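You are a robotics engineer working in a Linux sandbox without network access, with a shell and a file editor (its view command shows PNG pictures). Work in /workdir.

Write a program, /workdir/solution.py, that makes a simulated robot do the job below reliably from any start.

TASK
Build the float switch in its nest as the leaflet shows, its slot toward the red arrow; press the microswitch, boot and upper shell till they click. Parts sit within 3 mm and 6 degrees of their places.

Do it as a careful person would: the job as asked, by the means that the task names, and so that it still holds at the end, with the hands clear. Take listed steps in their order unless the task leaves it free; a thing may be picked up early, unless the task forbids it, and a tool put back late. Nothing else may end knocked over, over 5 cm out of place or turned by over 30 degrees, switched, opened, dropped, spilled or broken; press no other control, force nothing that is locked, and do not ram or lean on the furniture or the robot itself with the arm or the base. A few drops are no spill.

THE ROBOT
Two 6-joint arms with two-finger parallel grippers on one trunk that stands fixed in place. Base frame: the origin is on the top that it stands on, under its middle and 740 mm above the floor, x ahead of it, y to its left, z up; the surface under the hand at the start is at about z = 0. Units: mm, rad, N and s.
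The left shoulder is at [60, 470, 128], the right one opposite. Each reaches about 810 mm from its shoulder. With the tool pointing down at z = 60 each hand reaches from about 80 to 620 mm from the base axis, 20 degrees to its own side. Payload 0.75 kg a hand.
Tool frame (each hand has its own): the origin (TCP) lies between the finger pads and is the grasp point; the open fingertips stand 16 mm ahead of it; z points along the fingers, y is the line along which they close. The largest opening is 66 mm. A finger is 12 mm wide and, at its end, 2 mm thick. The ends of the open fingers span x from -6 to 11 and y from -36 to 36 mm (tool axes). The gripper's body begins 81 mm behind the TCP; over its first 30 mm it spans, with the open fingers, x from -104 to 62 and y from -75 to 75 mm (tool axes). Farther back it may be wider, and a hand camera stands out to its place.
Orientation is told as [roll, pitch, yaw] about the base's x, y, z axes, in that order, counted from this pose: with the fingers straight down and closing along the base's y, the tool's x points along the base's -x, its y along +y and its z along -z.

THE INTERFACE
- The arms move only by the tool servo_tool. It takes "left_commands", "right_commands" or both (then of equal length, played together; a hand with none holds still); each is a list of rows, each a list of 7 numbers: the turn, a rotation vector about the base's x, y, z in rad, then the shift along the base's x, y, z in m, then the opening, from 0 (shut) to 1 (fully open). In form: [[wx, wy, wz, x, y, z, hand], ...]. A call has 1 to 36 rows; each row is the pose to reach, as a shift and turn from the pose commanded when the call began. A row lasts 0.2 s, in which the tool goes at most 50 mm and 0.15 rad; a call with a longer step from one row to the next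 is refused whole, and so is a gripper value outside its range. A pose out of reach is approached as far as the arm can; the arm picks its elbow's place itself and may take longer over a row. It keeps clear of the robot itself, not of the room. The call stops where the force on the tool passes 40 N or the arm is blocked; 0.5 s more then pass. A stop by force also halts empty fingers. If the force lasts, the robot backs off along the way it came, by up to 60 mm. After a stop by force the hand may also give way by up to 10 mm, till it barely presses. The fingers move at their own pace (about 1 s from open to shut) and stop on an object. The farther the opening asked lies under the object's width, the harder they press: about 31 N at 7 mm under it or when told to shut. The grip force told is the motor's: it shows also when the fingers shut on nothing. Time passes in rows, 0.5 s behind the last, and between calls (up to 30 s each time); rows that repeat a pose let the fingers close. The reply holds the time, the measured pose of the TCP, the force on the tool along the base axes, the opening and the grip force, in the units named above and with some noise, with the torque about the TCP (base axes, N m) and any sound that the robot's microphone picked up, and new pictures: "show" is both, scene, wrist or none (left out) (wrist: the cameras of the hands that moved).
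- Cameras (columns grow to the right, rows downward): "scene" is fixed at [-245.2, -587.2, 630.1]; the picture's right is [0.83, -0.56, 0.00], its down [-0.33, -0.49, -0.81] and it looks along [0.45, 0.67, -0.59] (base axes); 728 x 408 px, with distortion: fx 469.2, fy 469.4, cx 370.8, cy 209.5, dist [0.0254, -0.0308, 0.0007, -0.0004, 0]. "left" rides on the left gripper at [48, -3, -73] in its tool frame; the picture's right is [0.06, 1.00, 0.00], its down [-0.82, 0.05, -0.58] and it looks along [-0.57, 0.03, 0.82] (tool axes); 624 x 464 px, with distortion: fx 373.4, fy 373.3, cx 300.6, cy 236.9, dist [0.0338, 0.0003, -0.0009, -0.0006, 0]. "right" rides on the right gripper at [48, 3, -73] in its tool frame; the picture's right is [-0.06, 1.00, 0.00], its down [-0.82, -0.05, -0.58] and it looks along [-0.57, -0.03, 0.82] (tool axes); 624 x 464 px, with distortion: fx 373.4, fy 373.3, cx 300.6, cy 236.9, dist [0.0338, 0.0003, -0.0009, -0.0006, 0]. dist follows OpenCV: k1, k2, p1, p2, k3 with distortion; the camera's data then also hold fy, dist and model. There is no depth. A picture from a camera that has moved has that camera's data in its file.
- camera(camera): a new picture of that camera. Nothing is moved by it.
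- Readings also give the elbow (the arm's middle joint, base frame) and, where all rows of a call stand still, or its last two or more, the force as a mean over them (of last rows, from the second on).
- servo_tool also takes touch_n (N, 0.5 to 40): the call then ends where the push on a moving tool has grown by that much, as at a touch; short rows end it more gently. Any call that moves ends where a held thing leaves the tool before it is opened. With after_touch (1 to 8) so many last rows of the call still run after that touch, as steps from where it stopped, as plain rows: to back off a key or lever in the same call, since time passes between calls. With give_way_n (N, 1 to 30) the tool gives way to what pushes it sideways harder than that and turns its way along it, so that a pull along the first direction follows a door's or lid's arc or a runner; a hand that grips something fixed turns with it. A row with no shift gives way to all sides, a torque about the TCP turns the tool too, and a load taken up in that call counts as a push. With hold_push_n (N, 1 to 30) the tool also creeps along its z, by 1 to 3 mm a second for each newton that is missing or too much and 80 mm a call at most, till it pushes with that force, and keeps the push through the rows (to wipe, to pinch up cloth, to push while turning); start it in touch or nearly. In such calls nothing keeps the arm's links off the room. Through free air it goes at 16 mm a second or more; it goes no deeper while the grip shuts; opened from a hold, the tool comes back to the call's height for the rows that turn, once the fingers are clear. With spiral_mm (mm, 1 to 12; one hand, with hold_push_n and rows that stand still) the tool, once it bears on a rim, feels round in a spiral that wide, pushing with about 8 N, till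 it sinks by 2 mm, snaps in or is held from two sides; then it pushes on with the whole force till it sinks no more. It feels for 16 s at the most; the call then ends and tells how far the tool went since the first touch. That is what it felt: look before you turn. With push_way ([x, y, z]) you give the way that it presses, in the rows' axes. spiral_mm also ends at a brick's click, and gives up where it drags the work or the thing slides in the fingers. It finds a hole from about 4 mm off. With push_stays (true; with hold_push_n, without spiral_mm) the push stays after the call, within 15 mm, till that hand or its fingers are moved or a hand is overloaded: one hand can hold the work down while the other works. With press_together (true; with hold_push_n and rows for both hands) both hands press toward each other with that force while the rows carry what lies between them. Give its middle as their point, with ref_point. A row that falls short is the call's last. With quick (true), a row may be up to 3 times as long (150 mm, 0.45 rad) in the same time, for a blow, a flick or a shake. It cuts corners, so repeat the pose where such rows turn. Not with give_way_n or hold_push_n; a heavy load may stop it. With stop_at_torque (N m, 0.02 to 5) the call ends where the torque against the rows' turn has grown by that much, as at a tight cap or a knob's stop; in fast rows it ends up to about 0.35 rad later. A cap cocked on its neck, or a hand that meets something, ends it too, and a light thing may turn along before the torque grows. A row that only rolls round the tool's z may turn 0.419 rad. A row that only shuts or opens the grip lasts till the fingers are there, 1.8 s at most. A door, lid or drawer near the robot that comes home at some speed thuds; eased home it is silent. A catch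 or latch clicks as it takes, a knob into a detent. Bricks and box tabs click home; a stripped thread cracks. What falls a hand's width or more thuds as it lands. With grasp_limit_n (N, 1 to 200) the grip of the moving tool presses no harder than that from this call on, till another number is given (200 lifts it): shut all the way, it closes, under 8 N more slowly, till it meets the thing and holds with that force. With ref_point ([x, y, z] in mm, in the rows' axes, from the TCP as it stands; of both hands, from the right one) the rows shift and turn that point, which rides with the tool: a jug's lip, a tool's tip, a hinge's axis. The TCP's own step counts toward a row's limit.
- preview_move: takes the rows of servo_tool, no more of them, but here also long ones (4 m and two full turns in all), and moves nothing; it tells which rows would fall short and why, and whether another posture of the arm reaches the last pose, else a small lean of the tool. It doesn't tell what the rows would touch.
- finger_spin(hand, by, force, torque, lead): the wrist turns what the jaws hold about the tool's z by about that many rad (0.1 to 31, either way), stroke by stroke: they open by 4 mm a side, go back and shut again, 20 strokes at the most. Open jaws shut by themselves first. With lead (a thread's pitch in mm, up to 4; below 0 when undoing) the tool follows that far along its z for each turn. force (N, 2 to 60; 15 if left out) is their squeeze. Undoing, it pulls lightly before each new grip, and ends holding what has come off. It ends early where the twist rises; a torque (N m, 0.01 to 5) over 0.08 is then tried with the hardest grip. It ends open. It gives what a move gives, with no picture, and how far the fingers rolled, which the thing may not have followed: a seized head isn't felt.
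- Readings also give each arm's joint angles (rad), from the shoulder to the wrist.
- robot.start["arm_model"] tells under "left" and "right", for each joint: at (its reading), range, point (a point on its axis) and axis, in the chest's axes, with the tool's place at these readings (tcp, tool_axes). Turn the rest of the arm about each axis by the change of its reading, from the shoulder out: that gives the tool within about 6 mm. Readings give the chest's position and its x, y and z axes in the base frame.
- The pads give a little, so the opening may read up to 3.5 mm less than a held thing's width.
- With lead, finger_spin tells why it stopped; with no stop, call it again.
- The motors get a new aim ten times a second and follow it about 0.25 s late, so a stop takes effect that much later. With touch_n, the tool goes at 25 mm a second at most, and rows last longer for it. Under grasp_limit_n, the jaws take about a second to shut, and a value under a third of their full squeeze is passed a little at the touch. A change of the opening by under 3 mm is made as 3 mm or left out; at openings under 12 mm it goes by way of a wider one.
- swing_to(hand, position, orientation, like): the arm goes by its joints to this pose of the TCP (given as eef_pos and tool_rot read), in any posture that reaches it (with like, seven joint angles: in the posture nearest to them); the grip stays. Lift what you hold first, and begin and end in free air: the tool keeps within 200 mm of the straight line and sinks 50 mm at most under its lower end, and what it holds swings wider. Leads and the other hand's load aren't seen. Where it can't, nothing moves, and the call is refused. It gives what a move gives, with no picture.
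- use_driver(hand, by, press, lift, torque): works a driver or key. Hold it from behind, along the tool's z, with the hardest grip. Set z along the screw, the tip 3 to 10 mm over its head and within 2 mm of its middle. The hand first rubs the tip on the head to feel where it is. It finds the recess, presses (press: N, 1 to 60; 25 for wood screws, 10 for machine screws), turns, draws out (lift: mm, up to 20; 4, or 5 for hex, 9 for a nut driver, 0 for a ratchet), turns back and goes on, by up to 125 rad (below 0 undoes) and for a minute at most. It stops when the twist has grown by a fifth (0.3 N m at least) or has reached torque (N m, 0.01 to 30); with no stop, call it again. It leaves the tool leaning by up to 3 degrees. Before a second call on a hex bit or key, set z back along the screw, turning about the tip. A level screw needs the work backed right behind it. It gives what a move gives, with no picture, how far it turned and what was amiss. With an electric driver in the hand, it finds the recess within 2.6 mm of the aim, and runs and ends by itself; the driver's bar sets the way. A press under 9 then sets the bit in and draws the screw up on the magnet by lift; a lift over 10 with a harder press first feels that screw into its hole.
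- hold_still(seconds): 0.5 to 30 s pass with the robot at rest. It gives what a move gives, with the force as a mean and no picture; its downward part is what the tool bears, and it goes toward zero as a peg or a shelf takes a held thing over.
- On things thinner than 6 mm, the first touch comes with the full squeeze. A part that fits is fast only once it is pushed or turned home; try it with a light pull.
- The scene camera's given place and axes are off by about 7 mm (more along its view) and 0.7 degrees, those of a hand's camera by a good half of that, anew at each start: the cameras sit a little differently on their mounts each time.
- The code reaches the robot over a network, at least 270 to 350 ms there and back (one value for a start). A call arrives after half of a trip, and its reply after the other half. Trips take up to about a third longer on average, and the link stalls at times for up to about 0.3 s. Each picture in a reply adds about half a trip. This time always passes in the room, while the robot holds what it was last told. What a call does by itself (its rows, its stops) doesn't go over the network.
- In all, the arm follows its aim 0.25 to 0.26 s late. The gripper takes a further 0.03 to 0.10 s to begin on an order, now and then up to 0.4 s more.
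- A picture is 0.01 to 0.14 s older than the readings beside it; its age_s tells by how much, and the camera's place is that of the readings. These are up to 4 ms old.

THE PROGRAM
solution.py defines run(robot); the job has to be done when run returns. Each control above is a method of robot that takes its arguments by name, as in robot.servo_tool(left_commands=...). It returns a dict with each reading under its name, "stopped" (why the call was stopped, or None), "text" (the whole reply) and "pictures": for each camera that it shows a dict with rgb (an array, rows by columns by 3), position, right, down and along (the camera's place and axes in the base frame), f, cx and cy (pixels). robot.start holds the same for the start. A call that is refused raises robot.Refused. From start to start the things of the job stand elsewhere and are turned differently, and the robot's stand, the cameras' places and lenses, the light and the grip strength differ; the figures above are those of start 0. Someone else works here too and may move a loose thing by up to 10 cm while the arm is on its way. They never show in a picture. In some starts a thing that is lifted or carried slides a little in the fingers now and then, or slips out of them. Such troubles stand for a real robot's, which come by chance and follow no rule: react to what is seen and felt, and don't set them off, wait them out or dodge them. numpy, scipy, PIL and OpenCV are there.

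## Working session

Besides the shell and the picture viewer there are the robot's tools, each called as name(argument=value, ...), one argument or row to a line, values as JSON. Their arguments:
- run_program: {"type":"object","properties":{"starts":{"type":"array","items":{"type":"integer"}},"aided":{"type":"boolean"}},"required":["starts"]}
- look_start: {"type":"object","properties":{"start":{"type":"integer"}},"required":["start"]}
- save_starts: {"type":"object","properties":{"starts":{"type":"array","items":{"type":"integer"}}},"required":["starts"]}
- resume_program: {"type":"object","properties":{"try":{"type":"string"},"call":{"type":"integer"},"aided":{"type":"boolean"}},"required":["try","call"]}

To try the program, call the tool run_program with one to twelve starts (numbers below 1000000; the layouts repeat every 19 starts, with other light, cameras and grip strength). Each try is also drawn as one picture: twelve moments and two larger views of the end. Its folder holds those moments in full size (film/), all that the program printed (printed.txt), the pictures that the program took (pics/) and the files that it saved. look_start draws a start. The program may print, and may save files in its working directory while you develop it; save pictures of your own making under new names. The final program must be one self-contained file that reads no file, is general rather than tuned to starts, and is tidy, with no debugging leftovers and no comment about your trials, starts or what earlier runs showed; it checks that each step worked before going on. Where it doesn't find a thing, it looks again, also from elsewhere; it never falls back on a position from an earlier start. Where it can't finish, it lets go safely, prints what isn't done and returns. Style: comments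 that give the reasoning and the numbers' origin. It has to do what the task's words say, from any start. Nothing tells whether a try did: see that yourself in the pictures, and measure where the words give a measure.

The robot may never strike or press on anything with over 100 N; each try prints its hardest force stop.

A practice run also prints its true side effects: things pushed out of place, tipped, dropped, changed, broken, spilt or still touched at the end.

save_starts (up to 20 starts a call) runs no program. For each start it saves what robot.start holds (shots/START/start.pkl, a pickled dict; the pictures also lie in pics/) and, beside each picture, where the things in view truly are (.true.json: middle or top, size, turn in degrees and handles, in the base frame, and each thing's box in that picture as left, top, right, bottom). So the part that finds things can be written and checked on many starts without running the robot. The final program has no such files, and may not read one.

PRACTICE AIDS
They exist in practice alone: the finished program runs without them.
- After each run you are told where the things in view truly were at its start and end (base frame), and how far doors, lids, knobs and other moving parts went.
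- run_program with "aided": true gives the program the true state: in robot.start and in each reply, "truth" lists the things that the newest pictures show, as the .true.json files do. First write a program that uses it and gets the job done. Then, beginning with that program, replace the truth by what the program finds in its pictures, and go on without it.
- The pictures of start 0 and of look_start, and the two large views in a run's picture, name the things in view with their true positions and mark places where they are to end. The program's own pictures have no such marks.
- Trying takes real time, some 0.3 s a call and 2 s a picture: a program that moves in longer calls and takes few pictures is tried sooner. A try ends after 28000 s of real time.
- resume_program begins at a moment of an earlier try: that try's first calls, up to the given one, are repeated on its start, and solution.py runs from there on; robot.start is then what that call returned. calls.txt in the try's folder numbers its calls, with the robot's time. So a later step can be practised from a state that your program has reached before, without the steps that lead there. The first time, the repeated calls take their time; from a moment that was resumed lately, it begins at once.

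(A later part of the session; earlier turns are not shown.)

```bash
cd /workdir && cat src/a_geo.py src/b_pic.py src/c_arm.py
```

```text
from functools import lru_cache
from itertools import cycle, product

import cv2
import numpy as np
from numpy.linalg import inv, norm
from scipy.linalg import cho_factor, cho_solve
from scipy.spatial import ConvexHull, cKDTree

UP = np.array([0.0, 0.0, 1.0])


class Trouble(Exception):
    """A step went wrong in a way that looking and trying again may mend."""


class Moved(Trouble):
    """A part has been found elsewhere than the move was planned for."""


class GiveUp(Exception):
    """The job can't be finished."""


# ---------------------------------------------------------------- poses (4x4, mm)

def turn(w):
    return cv2.Rodrigues(np.array(w, float))[0]


def turn_of(R):
    return cv2.Rodrigues(np.array(R[:3, :3]))[0].ravel()


def pose(p=(0, 0, 0), R=np.eye(3)):
    T = np.eye(4)
    T[:3, :3], T[:3, 3] = R, p
    return T


def flat(x, y, z, yaw=0.0):
    return pose((x, y, z), turn(UP * yaw))


def apply(T, points):
    return np.asarray(points, float) @ T[:3, :3].T + T[:3, 3]


def nudged(T, step):
    """T turned about its own origin by step[:3] and shifted by step[3:], both in the outer axes."""
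    return pose(T[:3, 3] + step[3:], turn(step[:3]) @ T[:3, :3])


def step_to(goal, T):
    """The step for which nudged(T, step) is goal."""
    return np.concatenate([turn_of(goal[:3, :3] @ T[:3, :3].T), goal[:3, 3] - T[:3, 3]])


def raised(T, height):
    return pose(UP * height) @ T


def cross(a, b):
    return a[..., [1, 2, 0]] * b[..., [2, 0, 1]] - a[..., [2, 0, 1]] * b[..., [1, 2, 0]]


def squared_up(columns):
    u, _, vt = np.linalg.svd(np.transpose(columns))
    return u @ vt


def hull(points):
    """The planes round some points, as rows of outward normal and offset."""
    return np.unique(ConvexHull(points).equations.round(3), axis=0)


def apart(a, b, lever):
    """How far two poses differ in mm, a turn counted at this lever."""
    return norm(step_to(a, b) * ([lever] * 3 + [1] * 3))


def turned_doubt(T, doubts):
    """The covariance of a step that has these standard deviations along T's own axes."""
    axes = np.kron(np.eye(2), T[:3, :3]) * doubts
    return axes @ axes.T


def ramp(x, zero, one):
    return np.clip((x - zero) / (one - zero), 0, 1)


# ---------------------------------------------------------------- shapes

def rect(hx, hy, z, radius=0.0, corners=1, x=0.0, y=0.0):
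    """A level rectangle by its half sizes, each corner rounded in so many points."""
    return np.array([[x + sx * (hx - radius) + radius * np.cos(a), y + sy * (hy - radius) + radius * np.sin(a), z]
                     for k, (sx, sy) in enumerate(((1, 1), (-1, 1), (-1, -1), (1, -1)))
                     for a in np.linspace(0, np.pi / 2, corners) + k * np.pi / 2])


def circle(radius, z, corners=16, x=0.0, y=0.0):
    a = np.arange(corners) * 2 * np.pi / corners
    return np.c_[x + radius * np.cos(a), y + radius * np.sin(a), np.full(corners, z)]


def loft(colour, rings, capped=True):
    """The skin over a row of rings, as (colour, corners, faces). One ring gives a printed mark."""
    n, count = len(rings[0]), len(rings)
    faces = [[k * n + i, k * n + (i + 1) % n, (k + 1) * n + (i + 1) % n, (k + 1) * n + i]
             for k in range(count - 1) for i in range(n)]
    if capped:
        faces += [list(range((count - 1) * n, count * n))] + [list(range(n))[::-1]] * (count > 1)
    return colour, np.vstack(rings), faces


def block(colour, hx, hy, height, bevel=1.0):
    end, side = (hx - bevel, hy - bevel), (hx, hy)
    return loft(colour, [rect(*end, 0, 0.01, 2), rect(*side, bevel, bevel, 2),
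                         rect(*side, height - bevel, bevel, 2), rect(*end, height, 0.01, 2)])


def beam(colour, axis, start, end, profile):
    """A prism along x (axis 0) or y (axis 1) with a profile of (sideways, z) points."""
    ends = (start, end) if axis == 0 else (end, start)
    return loft(colour, [np.insert(np.array(profile, float), axis, at, axis=1) for at in ends])


def sphere(colour, radius, z):
    return loft(colour, [circle(radius * np.sin(a), z - radius * np.cos(a), 20) for a in np.linspace(0.15, np.pi - 0.15, 11)])


def arrow(tip, base, half_width, z):
    return loft('red', [np.array([[tip, 0, z], [base, half_width, z], [base, -half_width, z]])])


class Mesh:
    """Coloured faces, and points strung along the edges between them."""

    def __init__(self, solids, spacing=1.5):
        self.faces, self.colours, self.normals, edges, base = [], [], [], {}, 0
        for colour, corners, faces in solids:
            for face in faces:
                rim = corners[face] - corners[face[0]]
                normal = cross(rim, np.roll(rim, -1, 0)).sum(0)
                face = [base + i for i in face]
                self.faces.append(face)
                self.colours.append(colour)
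                self.normals.append(normal / norm(normal))
                for a, b in zip(face, face[1:] + face[:1]):
                    edges.setdefault((min(a, b), max(a, b)), []).append(self.normals[-1])
            base += len(corners)
        self.corners, self.normals = np.vstack([solid[1] for solid in solids]), np.array(self.normals)
        self.middles = np.array([self.corners[face].mean(0) for face in self.faces])
        self.triangles = np.array([[f[0], f[i], f[i + 1]] for f in self.faces for i in range(1, len(f) - 1)])
        rows = []
        for (a, b), sides in edges.items():
            span = self.corners[b] - self.corners[a]
            count = int(norm(span) / spacing + 0.6)
            # The facets of a rounded surface (under 33 degrees apart) show only in the outline.
            sharp = len(sides) == 1 or sides[0] @ sides[1] < np.cos(np.radians(33))
            rows += [[*(self.corners[a] + span * (i + 0.5) / count), *(span / norm(span)), *sides[0], *sides[-1], sharp]
                     for i in range(count)]
        self.points, self.ways, self.left, self.right, sharp = np.split(np.array(rows), [3, 6, 9, 12], axis=1)
        self.sharp = sharp[:, 0] > 0

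    def skin(self, spacing):
        """Points all over the faces and edges, about spacing mm apart."""
        a, b, c = self.corners[self.triangles].transpose(1, 0, 2)
        areas, random = norm(cross(b - a, c - a), axis=1) / 2, np.random.default_rng(0)
        pick = random.choice(len(areas), int(3 * areas.sum() / spacing ** 2), p=areas / areas.sum())
        inner = (random.dirichlet((1, 1, 1), len(pick))[:, :, None] * self.corners[self.triangles[pick]]).sum(1)
        points = np.vstack([self.corners, self.points, inner])
        return points[np.unique(np.round(points / spacing), axis=0, return_index=True)[1]]

    def front(self, T):
        """The triangles that face a camera in whose frame the mesh has the pose T."""
        triangles = apply(T, self.corners)[self.triangles]
        return triangles[np.linalg.det(triangles) < -1e-3]

    def edges_seen(self, T, screens=()):
        """Points and directions (own frame) of the edges that show, and whether each lies on an outline."""
        to_eye = inv(T)[:3, 3] - self.points
        left, right = (to_eye * self.left).sum(1) > 0, (to_eye * self.right).sum(1) > 0
        pick = np.flatnonzero((left != right) | (self.sharp & left))
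        pick = pick[~hidden(apply(T, self.points[pick]), np.concatenate([self.front(T), *screens]))]
        return self.points[pick], self.ways[pick], (left != right)[pick]


def hidden(points, triangles):
    """Which points lie more than 0.4 mm behind a triangle, seen from the origin."""
    to_shares = inv(triangles.transpose(0, 2, 1)).astype(np.float32)
    nearer = (points * (1 - 0.4 / norm(points, axis=1))[:, None]).astype(np.float32).T
    a, b, c = (to_shares[:, k] @ nearer for k in range(3))
    return ((np.minimum(np.minimum(a, b), c) > 1e-5) & (a + b + c > 1)).any(0)


# ---------------------------------------------------------------- the parts
# Sizes are in mm, from fitting these shapes to close-up pictures. Each part's origin is the
# middle of its underside; x points to the cable end. The nest's origin is the top of its plate.

def nest_shape():
    def frame(out, z):
        return rect(55.5 + out, 29.5 + out, z)
    solids = [loft('pale', [rect(83.4, 56.4, -8), rect(83.4, 56.4, 0)]),
              loft('dull', [frame(8, 0), frame(8, 5.5), frame(2, 5.5), frame(0, 3.6), frame(0, 0)], False),
              arrow(82, 65, 13.7, 0.05),
              loft('yellow', [circle(r, z, 20, -74.45) for r, z in ((9.6, 0), (9.6, 4.6), (5.4, 4.6), (5.4, 0))], False)]
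    return solids + [loft(None, [circle(5.65, z, 6, x, y) for z in (0, 4.7)]) for x in (-74, 74) for y in (-46.95, 46.95)]


def lower_shape():
    def rib(axis, start, end, at):
        return beam('yellow', axis, start, end, [(at - 1.32, 4.1), (at + 1.32, 4.1), (at + 1.32, 8.9), (at, 10.85), (at - 1.32, 8.9)])
    wall = ((2, 0), (0, 3.4), (0, 9), (3.4, 9), (3.4, 13.8), (4.64, 15), (6.67, 15), (6.67, 4.1))
    solids = [loft('yellow', [rect(55 - i, 29 - i, z, 7.1 - i if i < 5 else 3.85, 5) for i, z in wall]), arrow(4, -16, 9, 4.15)]
    solids += [rib(1, -22.3, 22.3, x) for x in (-27.72, 14.75, 30.22)]
    return solids + [rib(0, start, end, side * y) for side in (1, -1)
                     for start, end, y in ((-48.3, -27.72, 19.75), (-27.72, 30.22, 15.73), (30.22, 48.3, 11.74))]


def cage_shape():
    """Floor and sides end inside the walls they meet, as the corners between them hardly show."""
    end, side = [(17.1, 0), (19.5, 0), (19.5, 22), (17.1, 22)], [(10.2, 0), (14, 0), (14, 16.7), (11.9, 16.7), (10.2, 13.8)]
    return [loft('pale', [rect(18, 12.5, 3)])] + [beam('pale', axis, -half, half, [(sign * at, z) for at, z in profile][::sign])
                                                  for axis, half, profile in ((1, 14, end), (0, 18, side)) for sign in (1, -1)]


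def switch_shape():
    terminals = [loft('brass', [rect(0.4, 2.5, z, x=-2.35, y=y) for z in (20, 25)]) for y in (-9.1, 0, 9.1)]
    lever, button = [rect(2.5, 4.1, z, x=3.6) for z in (19.8, 20.5)], [rect(0.55, 4, z, x=6.45) for z in (11, 17)]
    return [block('dull', 6, 14, 20), loft('red', lever), loft('red', button)] + terminals


def boot_shape():
    def spindle(colour, profile):
        return loft(colour, [circle(r, x)[:, [2, 0, 1]] + [0, 0, 11] for r, x in profile])
    return [block('blue', 8, 10, 22), spindle('blue', [(6, 8), (6, 15.5), (5.6, 16.3), (5.7, 19.65), (4.4, 26.65), (3.2, 28.1)]),
            spindle('dull', [(2.7, 28.1), (2.7, 33.8)])]


def upper_shape():
    fillet = [(6.9 - 6.9 * np.cos(a), 24.1 + 6.9 * np.sin(a)) for a in np.linspace(0, np.pi / 2, 5)]
    return [loft('yellow', [rect(55 - i, 29 - i, z, max(7.3 - i, 1), 5) for i, z in [(0, 0)] + fillet]),
            loft('blue', [rect(31, 15, 31.05, 6, 5, x=-6)]), arrow(44, 31, 9, 31.05)]


def finger_shape(opening, back=-23.0):
    """Both fingers in the tool's frame: wedges that widen evenly from the tip to z = back."""
    tip, widening = np.array([-1.6, 8.4, -0.1, 1.45]), np.array([-14.6, 7.5, 4.1, 19.25]) / 39.8

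    def section(z, side):
        x0, x1, y0, y1 = tip + widening * (TIP[2] - z)
        return np.array([[x, side * (y + opening / 2), z] for x, y in ((x1, y1), (x0, y1), (x0, y0), (x1, y0))])[::side]
    return [loft(None, [section(back, side), section(TIP[2], side)]) for side in (1, -1)]


TIP = np.array([3.4, 0.0, 16.8])  # the middle of the fingertips in the tool's frame
HALF_TURN = pose(R=turn(UP * np.pi))


class Part:
    def __init__(self, name, solids, size, colour, grip=0.0, place=np.eye(4), alike=False, clicks=False):
        self.name, self.mesh, self.colour = name, Mesh(solids, 1.0 if size[0] < 50 else 2.0), colour
        self.size = np.array(size, float)  # of the body, without cable or terminals
        self.grip = grip                   # height of the fingertips on it: just clear of what it is set into
        self.place = place                 # in the lower shell's frame, and that one's in the nest's
        self.alike = alike                 # the same after half a turn
        self.clicks = clicks
        self.look = self.mesh              # what its colours are matched with
        self.tones = {'dull' if name in ('steel', 'pale', 'glint') else name for name in self.mesh.colours if name}
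        self.feet = self.mesh.corners      # what it may rest on
        self.middle = UP * size[2] / 2
        self.reach = norm(self.mesh.corners[:, :2], axis=1).max()
        self.skin, self.hull = self.mesh.skin(max(2.5, self.reach / 25)), hull(self.mesh.corners)


FLOOR = 4.1     # of the lower shell, over its underside
NEST_TOP = 8.0  # of the nest's plate, over the table
NEST = Part('nest', nest_shape(), (167, 113, 0), 'red')
LOWER = Part('lower shell', lower_shape(), (110, 58, 15), 'yellow', 5.8)
WEIGHT = Part('weight', [block('steel', 9, 18, 24)], (18, 36, 24), 'steel', 13.5, flat(-38.5, 0, FLOOR), alike=True)
CAGE = Part('cage', cage_shape(), (39, 28, 22), 'pale', 9.5, flat(-6.5, 0, FLOOR), alike=True)
BALL = Part('ball', [sphere('glint', 9.55, 9.5)], (19, 19, 19), 'glint', 6.5, flat(-6.5, 0, FLOOR + 3), alike=True)
SWITCH = Part('microswitch', switch_shape(), (12, 28, 20), 'dull', 9.5, flat(22.5, 0, FLOOR, np.pi), clicks=True)
BOOT = Part('boot', boot_shape(), (16, 20, 22), 'blue', 10.5, flat(40, 0, FLOOR), clicks=True)
UPPER = Part('upper shell', upper_shape(), (110, 58, 31), 'blue', 11.0, flat(0, 0, 9), clicks=True)
ORDER = [LOWER, WEIGHT, CAGE, BALL, SWITCH, BOOT, UPPER]  # the leaflet's
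SWITCH.feet = SWITCH.feet[SWITCH.feet[:, 0] < 6.5]  # the button gives way under it
# The ball's rim mirrors what it lies on and so hardly shows; the half of its picture that mirrors the room does.
BALL.look = Mesh([loft(None, [circle(10, 8)]), sphere('glint', 6.6, 13)])
# The leaflet's origin is the middle of its front foot; it leans away along x. Its place is found only
# to about 15 mm, so the hand keeps clear of a larger one.
LEAFLET = Part('leaflet', [beam('pale', 1, -210, 210, [(0, 0), (193, 0), (193, 265)])], (193, 420, 265), 'pale')
LEAFLET.skin = LEAFLET.skin * [1, 1.1, 1] - ramp(LEAFLET.skin[:, 2:], 0, 50) * [20, 0, 0]


# ---------------------------------------------------------------- pictures

class Picture:
    """One hand-camera picture: its lens, its colours, and where the fingers cover it."""

    def __init__(self, data):
        self.focal, self.centre = np.array([data['f'], data.get('fy', data['f'])]), np.array([data['cx'], data['cy']])
        self.lens = np.array(data.get('dist', np.zeros(5)), float)
        self.rgb = np.asarray(data['rgb'])
        self.size = np.array(self.rgb.shape[1::-1])
        self.covered = np.zeros(self.rgb.shape[:2], np.uint8)

    def project(self, points):
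        k1, k2, p1, p2, k3 = self.lens
        x, y = (points[..., k] / np.maximum(points[..., 2], 1) for k in (0, 1))
        r2 = np.minimum(x * x + y * y, 2)
        scale = 1 + r2 * (k1 + r2 * (k2 + r2 * k3))
        return np.stack([x * scale + 2 * p1 * x * y + p2 * (r2 + 2 * x * x),
                         y * scale + 2 * p2 * x * y + p1 * (r2 + 2 * y * y)], -1) * self.focal + self.centre
< truncated lines 316-461 >
...s in turns]
    return [np.eye(4) if R[2, 2] > 0.9 else rested(part, pose(-R @ part.middle, R)) for R in turns]


def stencil(part, T, eye, level, grain, radius):
    """What a part at T looks like from eye, cast onto a level plane: weights for each colour and
    for a ring round it, in a square of 2 * radius + 1 cells. Small marks get the root of their share."""
    mesh = part.look
    corners, middles = apply(T, mesh.corners), apply(T, mesh.middles)
    cast = eye[:2] + (corners[:, :2] - eye[:2]) * (eye[2] - level) / (eye[2] - corners[:, 2:])
    cells = np.round((cast / grain + radius) * 8).astype(np.int32)
    normals = mesh.normals @ T[:3, :3].T
    labels, names = np.zeros((2 * radius + 1,) * 2, np.uint8), [None]
    for k in np.argsort(middles[:, 2]):
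        if normals[k] @ (eye - middles[k]) > 0:
            # Upright steel faces mirror the table, so only the top tells anything.
            colour = None if mesh.colours[k] == 'steel' and normals[k, 2] < 0.9 else mesh.colours[k]
            names += [colour] * (colour not in names)
            cv2.fillConvexPoly(labels, cells[mesh.faces[k]], 1 + names.index(colour), cv2.LINE_8, 3)
    layers = {name: labels == 1 + k for k, name in enumerate(names) if name}
    away = cv2.distanceTransform((labels == 0).astype(np.uint8), cv2.DIST_L2, 3)
    layers['ring'] = (away > 1.2) & (away < 4)
    layers = {name: layer for name, layer in layers.items() if layer.sum() > 3}
    total = sum(np.sqrt(layer.sum()) for layer in layers.values())
    return {name: (layer / np.sqrt(layer.sum()) / total).astype(np.float32) for name, layer in layers.items()}


def search(picture, colours, camera, part, rests, mask, where, floor=0.0):
    """Poses (best first, with a score from -1 to 1) at which a part's colours match the picture.
    The picture is laid flat onto the table in tiles, each compared with the part at every turn."""
    level, grain = floor + max(part.size[2], 16) / 2, max(part.reach / 26, camera[2, 3] / 350, 0.6)
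    tile = max(50, 2.5 * part.reach)
    eye, to_camera = camera[:3, 3], inv(camera)

    def seen_at(x, y):
        points = apply(to_camera, np.stack([x, y, np.full_like(x, level)], -1))
        pixels = picture.project(points)
        return pixels, picture.usable(pixels, mask) & (points[..., 2] > 20)
    x, y = np.mgrid[-60:520:3.0, -460:460:3.0]
    pixels, usable = seen_at(x, y)
    hits = usable & where(x, y) & (sample(colours[part.colour], pixels) > 0.6)
    tiles, counts = np.unique(np.round(np.c_[x[hits], y[hits]] / tile), axis=0, return_counts=True)
    radius, found = int((part.reach * 1.1 + part.size[2] * 0.5) / grain) + 5, []
    half = radius + int((tile / 2 + part.reach * (0.9 if part is NEST else 0.4)) / grain)
    for middle in tiles[counts > 2] * tile:
        y, x = np.mgrid[-half:half + 1, -half:half + 1] * grain + middle[::-1, None, None]
        pixels, usable = seen_at(x, y)
        names = {*part.mesh.colours, 'table'} - {None}
        votes = {name: (2 * sample(colours[name], pixels) - 1) * usable for name in names}
        votes['ring'] = votes['table'] if floor == 0 else -votes[part.colour]
        yaws = [0] if part is BALL else np.arange(0, np.pi if part is WEIGHT else 2 * np.pi, np.pi / 18)
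        for rest in rests:
            for yaw in yaws:
                T = flat(0, 0, floor, yaw) @ rest
                layers = stencil(part, T, eye - [*middle, 0], level, grain, radius)
                fit = sum(cv2.matchTemplate(votes[name], layer, cv2.TM_CCORR) for name, layer in layers.items())
                _, score, _, (column, row) = cv2.minMaxLoc(fit)
                at = x[row + radius, column + radius], y[row + radius, column + radius]
                found += [(score, flat(*at, 0) @ T)] * bool(where(*at))
    return sorted(found, key=lambda entry: -entry[0])


# ---------------------------------------------------------------- the arms

JOINTS = [0, 1, 3, 4, 5, 6]  # the third of the seven readings is no joint
DOWN = np.diag([-1.0, 1.0, -1.0])  # the tool's axes at roll = pitch = yaw = 0
FULL_OPENING = 66.0
# preview_move finds the robot's body in the way outside these angles of the first joint, less 0.02.
SWIVEL = (-1.0, 1.325)
# Measured in free moves and by pressing on the table. For each joint: the angle (rad) by which it sags
# and by which friction holds it back, each as a constant and per lever (see Arm.levers); its stiffness (N mm per rad).
SAG = np.array([[0, 2.4, 0, 1.4, 0, 0], [0, -15.9, -6.5, -21, 0, 0]]) / 1000
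FRICTION = np.array([[2.7, 4.2, 7.0, 2.6, 3.6, 2.7], [0, 9.1, 0, 0, 0, 0]]) / 1000
STIFFNESS = np.array([200, 185, 480, 37, 74, 37]) * 1000.0


def tool_turn(yaw=0.0, lean=(0.0, 0.0)):
    """The tool's axes, pointing down, turned by yaw and then leant about the base's x and y."""
    return turn([*lean, 0]) @ turn(UP * yaw) @ DOWN


def eased(steps):
    """Shares of a move up to 1 that start and end gently, none larger than 1 / steps."""
    count = int(1.6 * steps) + 1
    shares = np.arange(1, count + 1) / count
    return shares - 0.1 * np.sin(2 * np.pi * shares)


class Arm:
    """One arm. q are the motors' angles; the true angles differ by errors that Scene estimates."""

    # Joint offsets (rad), the camera's turn (rad) and shift (mm) on its mount, and each joint's
    # flex under the hand's weight (rad per 300 mm of lever): how large they may be.
    DOUBT = np.array([0.04] * 6 + [0.006] * 3 + [3.5] * 3 + [0.001] + [0.02] * 4 + [0.001])

    def __init__(self, robot, side):
        self.robot, self.side, self.sign = robot, side, 1 if side == 'left' else -1
        start, model = robot.start, robot.start['arm_model'][side]
        chest = pose(start['chest position'], squared_up(start['chest axes']))
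        self.home = np.array(model['at'])[JOINTS]
        self.limits = np.array(model['range'])[JOINTS] + [0.1, -0.1]
        self.limits[0] = SWIVEL
        self.limits[3, :], self.limits[4, 0] = (-1.5, 1.5), 0.3  # clear of the wrist's singular, straight posture
        self.limits[2, 0] = 0.3  # and of the stretched one, where the elbow loses its say
        self.pivots = apply(chest, np.array(model['point'])[JOINTS])
        self.axes = np.array([chest[:3, :3] @ axis / norm(axis) for axis in np.array(model['axis'])[JOINTS]])
        self.home_tool = chest @ pose(model['tcp'], squared_up(model['tool_axes']))
        self.errors, self.slop = np.zeros(len(self.DOUBT)), np.zeros(6)
        # For each joint: command - angle = constant + sag * lever + friction * direction, learnt as it goes.
        self.lag = np.c_[SAG.T, np.ones(6)]
        self.lag_doubt = np.array([np.diag([0.003, 0.002, 0.12]) ** 2] * 6)
        self.command, self.command_known, self.aimed_opening = None, False, FULL_OPENING
        self.table_tone, self.load, self.heard = None, None, ''
        self.read(start)
        camera = start['pictures'][side]
        self.mount = inv(self.chain(self.q)[0]) @ pose(camera['position'], squared_up([camera[k] for k in ('right', 'down', 'along')]))

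    def chain(self, angles):
        """The tool's pose, and each joint's axis and pivot, at these angles."""
        R, p, axes, pivots = np.eye(3), np.zeros(3), np.empty((6, 3)), np.empty((6, 3))
        for k, change in enumerate(angles - self.home):
            axes[k], pivots[k] = R @ self.axes[k], R @ self.pivots[k] + p
            R = R @ turn(self.axes[k] * change)
            p = pivots[k] - R @ self.pivots[k]
        return pose(p, R) @ self.home_tool, axes, pivots

    def levers(self, angles):
        """The lever that the hand's weight has on each joint, in units of 300 mm."""
        T, axes, pivots = self.chain(angles)
        return -cross(axes, apply(T, [-20, 0, -110]) - pivots)[:, 2] / 300

    def inverse(self, T, angles):
        """Newton's method from angles to the ones that give the pose T; None if there are none."""
        for _ in range(25):
            now, axes, pivots = self.chain(angles)
            change = np.linalg.solve(np.c_[axes, cross(axes, now[:3, 3] - pivots)].T, step_to(T, now))
            angles = angles + change * min(1, 0.4 / max(abs(change).max(), 1e-9))
            if abs(change).max() < 1e-4:
                return angles
        return None

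    def true_angles(self, q):
        return q + self.errors[:6] + self.errors[12:] * self.levers(q + self.errors[:6])

    def tool(self, q=None):
        """Where the tool truly is, or would be at the motor angles q."""
        return self.chain(self.true_angles(self.q if q is None else q) + self.slop)[0]

    def camera_mount(self):
        return nudged(self.mount, self.errors[6:12])

    def solve(self, T, near=None, spare=0.0):
        """Motor angles that truly put the tool at T, or None where it can't get to with spare rad in hand."""
        if near is None:
            wrist = apply(T, [0, 0, -200]) - self.pivots[1]
            swivel = np.arctan2(-self.sign * wrist[1], wrist[0])
            if norm(wrist) > 615 or swivel > SWIVEL[1] + 0.15:
                return None
            near = np.r_[swivel, 0.3, 1.6, 0, 1.2, 0]
            near[5] = turn_of(self.chain(near)[0][:3, :3].T @ T[:3, :3])[2] * np.sign(self.axes[5] @ self.home_tool[:3, 2])
        angles = self.inverse(T, near)
        if angles is None:
            return None
        q = angles - self.slop - self.errors[:6] - self.errors[12:] * self.levers(angles)
        return q if ((q > self.limits[:, 0] + spare) & (q < self.limits[:, 1] - spare)).all() else None

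    def read(self, reply):
        roll, pitch, yaw = reply[self.side + '_tool_rot']
        self.read_pose = pose(reply[self.side + '_eef_pos'], turn([0, 0, yaw]) @ turn([0, pitch, 0]) @ turn([roll, 0, 0]) @ DOWN)
        # The pose is told more finely than the angles are.
        self.q = self.inverse(self.read_pose, np.array(reply[self.side + '_joint angles'])[JOINTS])
        self.reply, self.opening = reply, reply[self.side + '_opening']
        self.heard += str(reply.get('heard', ''))

    def call(self, control, **arguments):
        try:
            self.read(getattr(self.robot, control)(**arguments))
        except self.robot.Refused as refusal:
            raise Trouble(f'the robot refused a move ({refusal})') from refusal

    def swing(self, q):
        """Go by swing_to. It is the one move that leaves the commanded pose known, which rows count from."""
        T = self.chain(q + self.sag(q))[0]
        R = T[:3, :3] @ DOWN
        angles = np.arctan2(R[2, 1], R[2, 2]), -np.arcsin(R[2, 0]), np.arctan2(R[1, 0], R[0, 0])
        self.call('swing_to', hand=self.side, position=T[:3, 3].tolist(), orientation=list(map(float, angles)),
                  like=np.insert(q, 2, 0).tolist())
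        self.command, self.command_known = q + self.sag(q), True

    def sag(self, q):
        return self.lag[:, 0] + self.lag[:, 1] * self.levers(q)

    def friction(self, q):
        return FRICTION[0] + FRICTION[1] * abs(self.levers(q))

    def send(self, commands, look=False, **options):
        """Play joint commands as rows, split so that none is too long."""
        rows = [self.command]
        for goal in commands:
            start, step = rows[-1], step_to(self.chain(goal)[0], self.chain(rows[-1])[0])
            count = int(max(norm(step[:3]) / 0.14, norm(step[3:]) / 45)) + 1
            rows += [start + (goal - start) * (k + 1) / count for k in range(count)]
        for first in range(1, len(rows), 36):
            batch, origin = rows[first:first + 36], self.chain(self.command)[0]
            steps = [step_to(self.chain(row)[0], origin) / [1, 1, 1, 1000, 1000, 1000] for row in batch]
            options[self.side + '_commands'] = [[*map(float, step), float(self.aimed_opening) / FULL_OPENING] for step in steps]
            show = 'wrist' if look and first + 36 >= len(rows) else 'none'
            self.call('servo_tool', show=show, **options)
            self.command = batch[-1]
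            if self.reply['stopped'] or 'out of reach' in self.reply['text']:
                # The commanded pose has become the measured one, from which the arm may have sagged since.
                self.command, self.command_known = self.q + self.sag(self.q) / 2, False
                raise Trouble(f"the {self.side} arm stopped short: {self.reply['stopped'] or 'out of reach'}")

    def lead(self, q, ways):
        """The command that drags each joint to q against its friction, coming this way."""
        return q + self.sag(q) + self.lag[:, 2] * self.friction(q) * ways

    def follow(self, path, look=False, free=True, press=0.0):
        """Take the motors through a list of angles, pressing down with press N on the way. At the end the
        command goes back to the middle of the band in which friction holds each joint, so that it rests."""
        steps = np.diff(np.vstack([self.q, *path]), axis=0)
        ways = np.sign(steps) * (abs(steps).sum(0) > 0.0006)
        commands = [self.lead(q, way) + (self.push(q, press) if press else 0) for q, way in zip(path, ways)]
        self.send(commands + [commands[-1]] * 2 + [self.lead(path[-1], 0)], look)
        if free and self.command_known:
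            self.learn(path[-1], ways[-1], abs(steps).sum(0).max())

    def learn(self, goal, ways, distance):
        """One Kalman step per joint on how far it fell short."""
        for k, (lever, way, friction) in enumerate(zip(self.levers(goal), ways, self.friction(goal))):
            doubt, slope = self.lag_doubt[k], np.array([1, lever, way * friction])
            doubt[0, 0] += 0.0005 ** 2 + (0.003 * min(distance, 1)) ** 2
            gain = doubt @ slope / (slope @ doubt @ slope + 0.002 ** 2) * abs(way)
            self.lag[k] += gain * np.clip(goal[k] - self.q[k], -0.02, 0.02)
            doubt -= np.outer(gain, slope @ doubt)

    def line(self, goal, stride, start=None):
        """Angles along the straight line from the angles start to the pose goal, about stride mm apart."""
        path = [self.q if start is None else start]
        origin = self.tool(path[0])
        step = step_to(goal, origin)
        for share in eased(max(norm(step[3:]) / stride, norm(step[:3]) / 0.1)):
            path.append(self.solve(nudged(origin, step * share), path[-1] + self.errors[:6], -0.012))
            if path[-1] is None:
                raise Trouble(f'the {self.side} arm has no straight way there')
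        return path[1:]

    def go(self, goal, stride=5.0, look=False, free=True):
        self.follow(self.line(goal, stride), look, free)

    def push(self, q, force):
        """How far beyond the angles q the soft joints must be commanded for the fingertips to press down with force N."""
        T, axes, pivots = self.chain(self.true_angles(q))
        return -cross(axes, apply(T, TIP) - pivots)[:, 2] * force / STIFFNESS

    def jaws(self, opening, look=False):
        self.aimed_opening = float(np.clip(opening, 0, FULL_OPENING))
        self.send([self.command] * 2, look)
```

```bash
cd /workdir && sed -n 1,175p src/b_pic.py
```

```text
# ---------------------------------------------------------------- pictures

class Picture:
    """One hand-camera picture: its lens, its colours, and where the fingers cover it."""

    def __init__(self, data):
        self.focal, self.centre = np.array([data['f'], data.get('fy', data['f'])]), np.array([data['cx'], data['cy']])
        self.lens = np.array(data.get('dist', np.zeros(5)), float)
        self.rgb = np.asarray(data['rgb'])
        self.size = np.array(self.rgb.shape[1::-1])
        self.covered = np.zeros(self.rgb.shape[:2], np.uint8)

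    def project(self, points):
        k1, k2, p1, p2, k3 = self.lens
        x, y = (points[..., k] / np.maximum(points[..., 2], 1) for k in (0, 1))
        r2 = np.minimum(x * x + y * y, 2)
        scale = 1 + r2 * (k1 + r2 * (k2 + r2 * k3))
        return np.stack([x * scale + 2 * p1 * x * y + p2 * (r2 + 2 * x * x),
                         y * scale + 2 * p2 * x * y + p1 * (r2 + 2 * y * y)], -1) * self.focal + self.centre

    def paint(self, mask, mesh, T, margin):
        """Add a mesh's silhouette, widened by margin pixels, to a mask."""
        shape = np.zeros_like(mask)
        triangles = mesh.front(T)
        for triangle in self.project(triangles[triangles[..., 2].min(1) > 5]):
            cv2.fillConvexPoly(shape, np.round(triangle).astype(np.int32), 1)
        mask |= cv2.dilate(shape, np.ones((2 * margin + 1,) * 2))

    def usable(self, pixels, mask=None):
        inside = ((pixels > 2) & (pixels < self.size - 3)).all(-1)
        u, v = np.moveaxis(np.clip(np.round(pixels), 0, self.size - 1).astype(int), -1, 0)
        return inside & ((self.covered if mask is None else mask)[v, u] == 0)

    @lru_cache(2)
    def lab(self):
        return cv2.cvtColor(cv2.GaussianBlur(self.rgb.astype(np.float32) / 255, (0, 0), 0.7), cv2.COLOR_RGB2Lab)

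    def tones(self):
        """Greenness, warmth and brightness as log ratios, to which light and colour cast only add."""
        red, green, blue = cv2.split(np.log(cv2.GaussianBlur(self.rgb.astype(np.float32), (0, 0), 0.9) + 8))
        return np.dstack([green - (red + blue) / 2, red - blue, (red + green + blue) / 3])

    def table_tone(self):
        tones = self.tones()[::3, ::3].reshape(-1, 3)
        green = tones[(tones[:, 0] > 0.1) & (abs(tones[:, 1]) < 0.35) & (tones[:, 2] > 4.2)]
        return np.median(green, 0) if len(green) > 0.1 * len(tones) else None

    def colours(self, table_tone):
        """How far (0 to 1) each pixel has each colour. Against the table, grey things are 0.2 less green and
        0.1 warmer, and the hand's shadow is up to 0.6 darker. Glare leaves yellow only 0.35 warmer, and the
        blue label only 0.1 colder and 0.3 less green."""
        green, warm, bright = cv2.split(self.tones() - table_tone)
        greenish, black = ramp(green, -0.13, -0.07), ramp(bright, -0.5, -0.8) * ramp(abs(warm), 0.6, 0.4)
        grey, hot = (1 - greenish) * ramp(abs(warm - 0.1), 0.45, 0.3), ramp(warm + 0.4 * green, 0.24, 0.42)
        red, blue, dull = hot * ramp(green, -0.25, -0.4), ramp(warm + 1.5 * green, -0.38, -0.54), np.maximum(grey, black)
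        # The ball mirrors the room: it has contrast in all directions, where an edge has it in one.
        across, down = (cv2.Sobel(bright, -1, *order) / 8 for order in ((1, 0), (0, 1)))
        xx, xy, yy = (cv2.GaussianBlur(square, (0, 0), 3) for square in (across ** 2, across * down, down ** 2))
        busy = np.sqrt(np.maximum((xx + yy) / 2 - np.hypot((xx - yy) / 2, xy), 0)) * dull
        return dict(table=greenish * ramp(abs(warm), 0.35, 0.2) * ramp(bright, -0.9, -0.7), red=red, blue=blue, yellow=hot - red,
                    steel=grey, pale=grey * (1 - black), dull=dull, brass=np.maximum(hot - red, grey * ramp(bright, 0, 0.2)),
                    busy=busy, glint=np.minimum(dull, ramp(busy, 0.008, 0.02)))


def sample(image, pixels):
    pixels = pixels.astype(np.float32)
    return cv2.remap(image, pixels[..., 0], pixels[..., 1], cv2.INTER_LINEAR, borderMode=cv2.BORDER_REPLICATE)


class EdgeFit:
    """Fits a mesh's pose in the camera's frame to the edges in a picture."""

    def __init__(self, picture, mesh, T, screens=(), mask=None):
        self.picture, self.T = picture, T
        points, ways, outline = mesh.edges_seen(T, screens)
        keep = picture.usable(picture.project(apply(T, points)), mask) & (apply(T, points)[:, 2] > 15)
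        self.points, self.ways, self.outline = points[keep], ways[keep], outline[keep]
        self.share = keep.sum() / max(len(mesh.edges_seen(T)[0]), 1)
        self.score = 0.0

    def profiles(self, reach):
        """The contrast across each edge point, in half-pixel steps out to reach pixels."""
        points = apply(self.T, self.points)
        pixels = self.picture.project(points)
        along = self.picture.project(points + 0.2 * self.ways @ self.T[:3, :3].T) - pixels
        along /= norm(along, axis=1, keepdims=True) + 1e-9
        across = along[:, ::-1] * [-1, 1]
        steps = np.arange(-2 * reach - 1, 2 * reach + 2) / 2
        line = pixels[:, None] + steps[:, None] * across[:, None]
        tones = sum(sample(self.picture.lab(), line + k * along[:, None]) for k in (-1.3, 0, 1.3)) / 3
        return points, across, norm(tones[:, 2:] - tones[:, :-2], axis=2)

    def slide(self, reach):
        """Try every shift in the picture up to reach pixels and take the one that puts most edges on
        contrast. That keeps the fine fit from settling on a neighbouring, parallel edge."""
        span = int(1.5 * reach) + 2
        points, across, contrast = self.profiles(span)
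        shifts = np.mgrid[-reach:reach + 1, -reach:reach + 1].reshape(2, -1).T
        shifts = shifts[norm(shifts, axis=1) <= reach]
        # The root counts a faint edge nearly as much as a glaring one.
        gain = np.take_along_axis(np.sqrt(np.minimum(contrast, 12)), np.round(2 * (across @ shifts.T + span)).astype(int), 1)
        best = shifts[np.argmax(gain.mean(0) * (1 - 0.08 * (norm(shifts, axis=1) / reach) ** 2))]
        self.T = nudged(self.T, np.r_[0, 0, 0, best / self.picture.focal * points[:, 2].mean(), 0])

    def refine(self, prior, doubt, widths=(3, 2, 1.5, 1, 1)):
        """Robust Gauss-Newton steps toward the nearest edges, held to the prior pose by the
        covariance doubt. Leaves what the edges alone tell in .weight and .pull."""
        stiffness = inv(doubt)
        for width in widths:
            reach = int(2.5 * width) + 2
            points, across, contrast = self.profiles(reach)
            before, here, after = contrast[:, :-2], contrast[:, 1:-1], contrast[:, 2:]
            steps = np.arange(1 - 2 * reach, 2 * reach) / 2
            appeal = ((here >= after) & (here > before) & (here > 1.2)) * np.sqrt(here) * np.exp(-steps ** 2 / (2 * width ** 2))
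            best = np.arange(len(points)), appeal.argmax(1)
            offset = steps[best[1]] + 0.25 * (before - after)[best] / np.minimum((before - 2 * here + after)[best], -1e-6)
            trust = (appeal[best] > 0) * np.minimum(here[best] / 5, 1)
            offset *= trust > 0
            slope = across * self.picture.focal / points[:, 2:]
            slope = np.c_[slope, -(slope * points[:, :2]).sum(1) / points[:, 2]]
            J, rest = np.c_[cross(points - self.T[:3, 3], slope), slope], offset
            for _ in range(4):
                # Points on one edge err together, so each counts as if it were 1.5 pixels unsure.
                weights = trust / (1 + (rest / (0.6 * width)) ** 2) / max(1.5, width) ** 2
                self.weight, pull = (J.T * weights) @ J, J.T @ (weights * offset)
                step = np.linalg.solve(self.weight + stiffness, pull + stiffness @ step_to(prior, self.T))
                rest = offset - J @ step
            self.T, self.pull = nudged(self.T, step), pull - self.weight @ step
        # A crease between two faces of one colour shows only in some light.
        self.score = float(np.average(trust * np.exp(-rest ** 2 / 2), weights=np.where(self.outline, 1, 0.35)))
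        return self

    def verdict(self):
        """What the edges alone tell: a step from the fitted pose, and its covariance."""
        doubt = inv(self.weight + np.diag(np.repeat([0.3, 30], 3) ** -2))
        # Blur and bevels make a thing look some 0.3 mm too large or small, which reads as distance.
        size = np.ptp(self.points, axis=0).max()
        ray = np.r_[0, 0, 0, self.T[:3, 3] * 0.4 / size]
        return doubt @ self.pull, doubt + np.outer(ray, ray) + np.diag([0.3 / size] * 3 + [0.08] * 3) ** 2

    def settle(self, loose, doubt, prior=None):
        """Slide and refine from a pose that may be loose mm off; the score stays 0 if too little shows."""
        if len(self.points) > (15 if self.share > 0.15 else 50):
            reach = int(loose * self.picture.focal[0] / self.T[2, 3])
            if reach > 1:
                self.slide(min(reach, 45))
            self.refine(self.T if prior is None else prior, doubt, (6, 4, 3, 2, 2, 1.5, 1, 1)[0 if loose > 6 else 1 if loose > 2.5 else 2:])
        return self


def rested(part, T):
    """The pose nearest to T in which a part lies flat on the table."""
    up = T[:3, np.argmax(abs(T[2, :3]))]
    up = up * np.sign(up[2])
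    axis = cross(up, UP)
    R = turn(axis / np.sinc(np.arcsin(norm(axis)) / np.pi)) @ T[:3, :3]
    x, y, _ = apply(T, part.middle) - R @ part.middle
    return pose((x, y, -(part.feet @ R[2]).min()), R)


def resting_poses(part, tumbled):
    """The ways a part may lie, with its middle over the origin. Only the microswitch is laid out on its side."""
    turns = [(0, 0), (0, 1), (0, -1), (1, 0), (-1, 0), (2, 0)]
    turns = turns[:1] if part in (NEST, LOWER, UPPER, BALL) else turns if tumbled else turns[1:2] if part is SWITCH else turns[:1]
    turns = [turn(np.array([*quarters, 0]) * np.pi / 2) for quarters in turns]
    return [np.eye(4) if R[2, 2] > 0.9 else rested(part, pose(-R @ part.middle, R)) for R in turns]


def stencil(part, T, eye, level, grain, radius):
    """What a part at T looks like from eye, cast onto a level plane: weights for each colour and
    for a ring round it, in a square of 2 * radius + 1 cells. Small marks get the root of their share."""
    mesh = part.look
    corners, middles = apply(T, mesh.corners), apply(T, mesh.middles)
```

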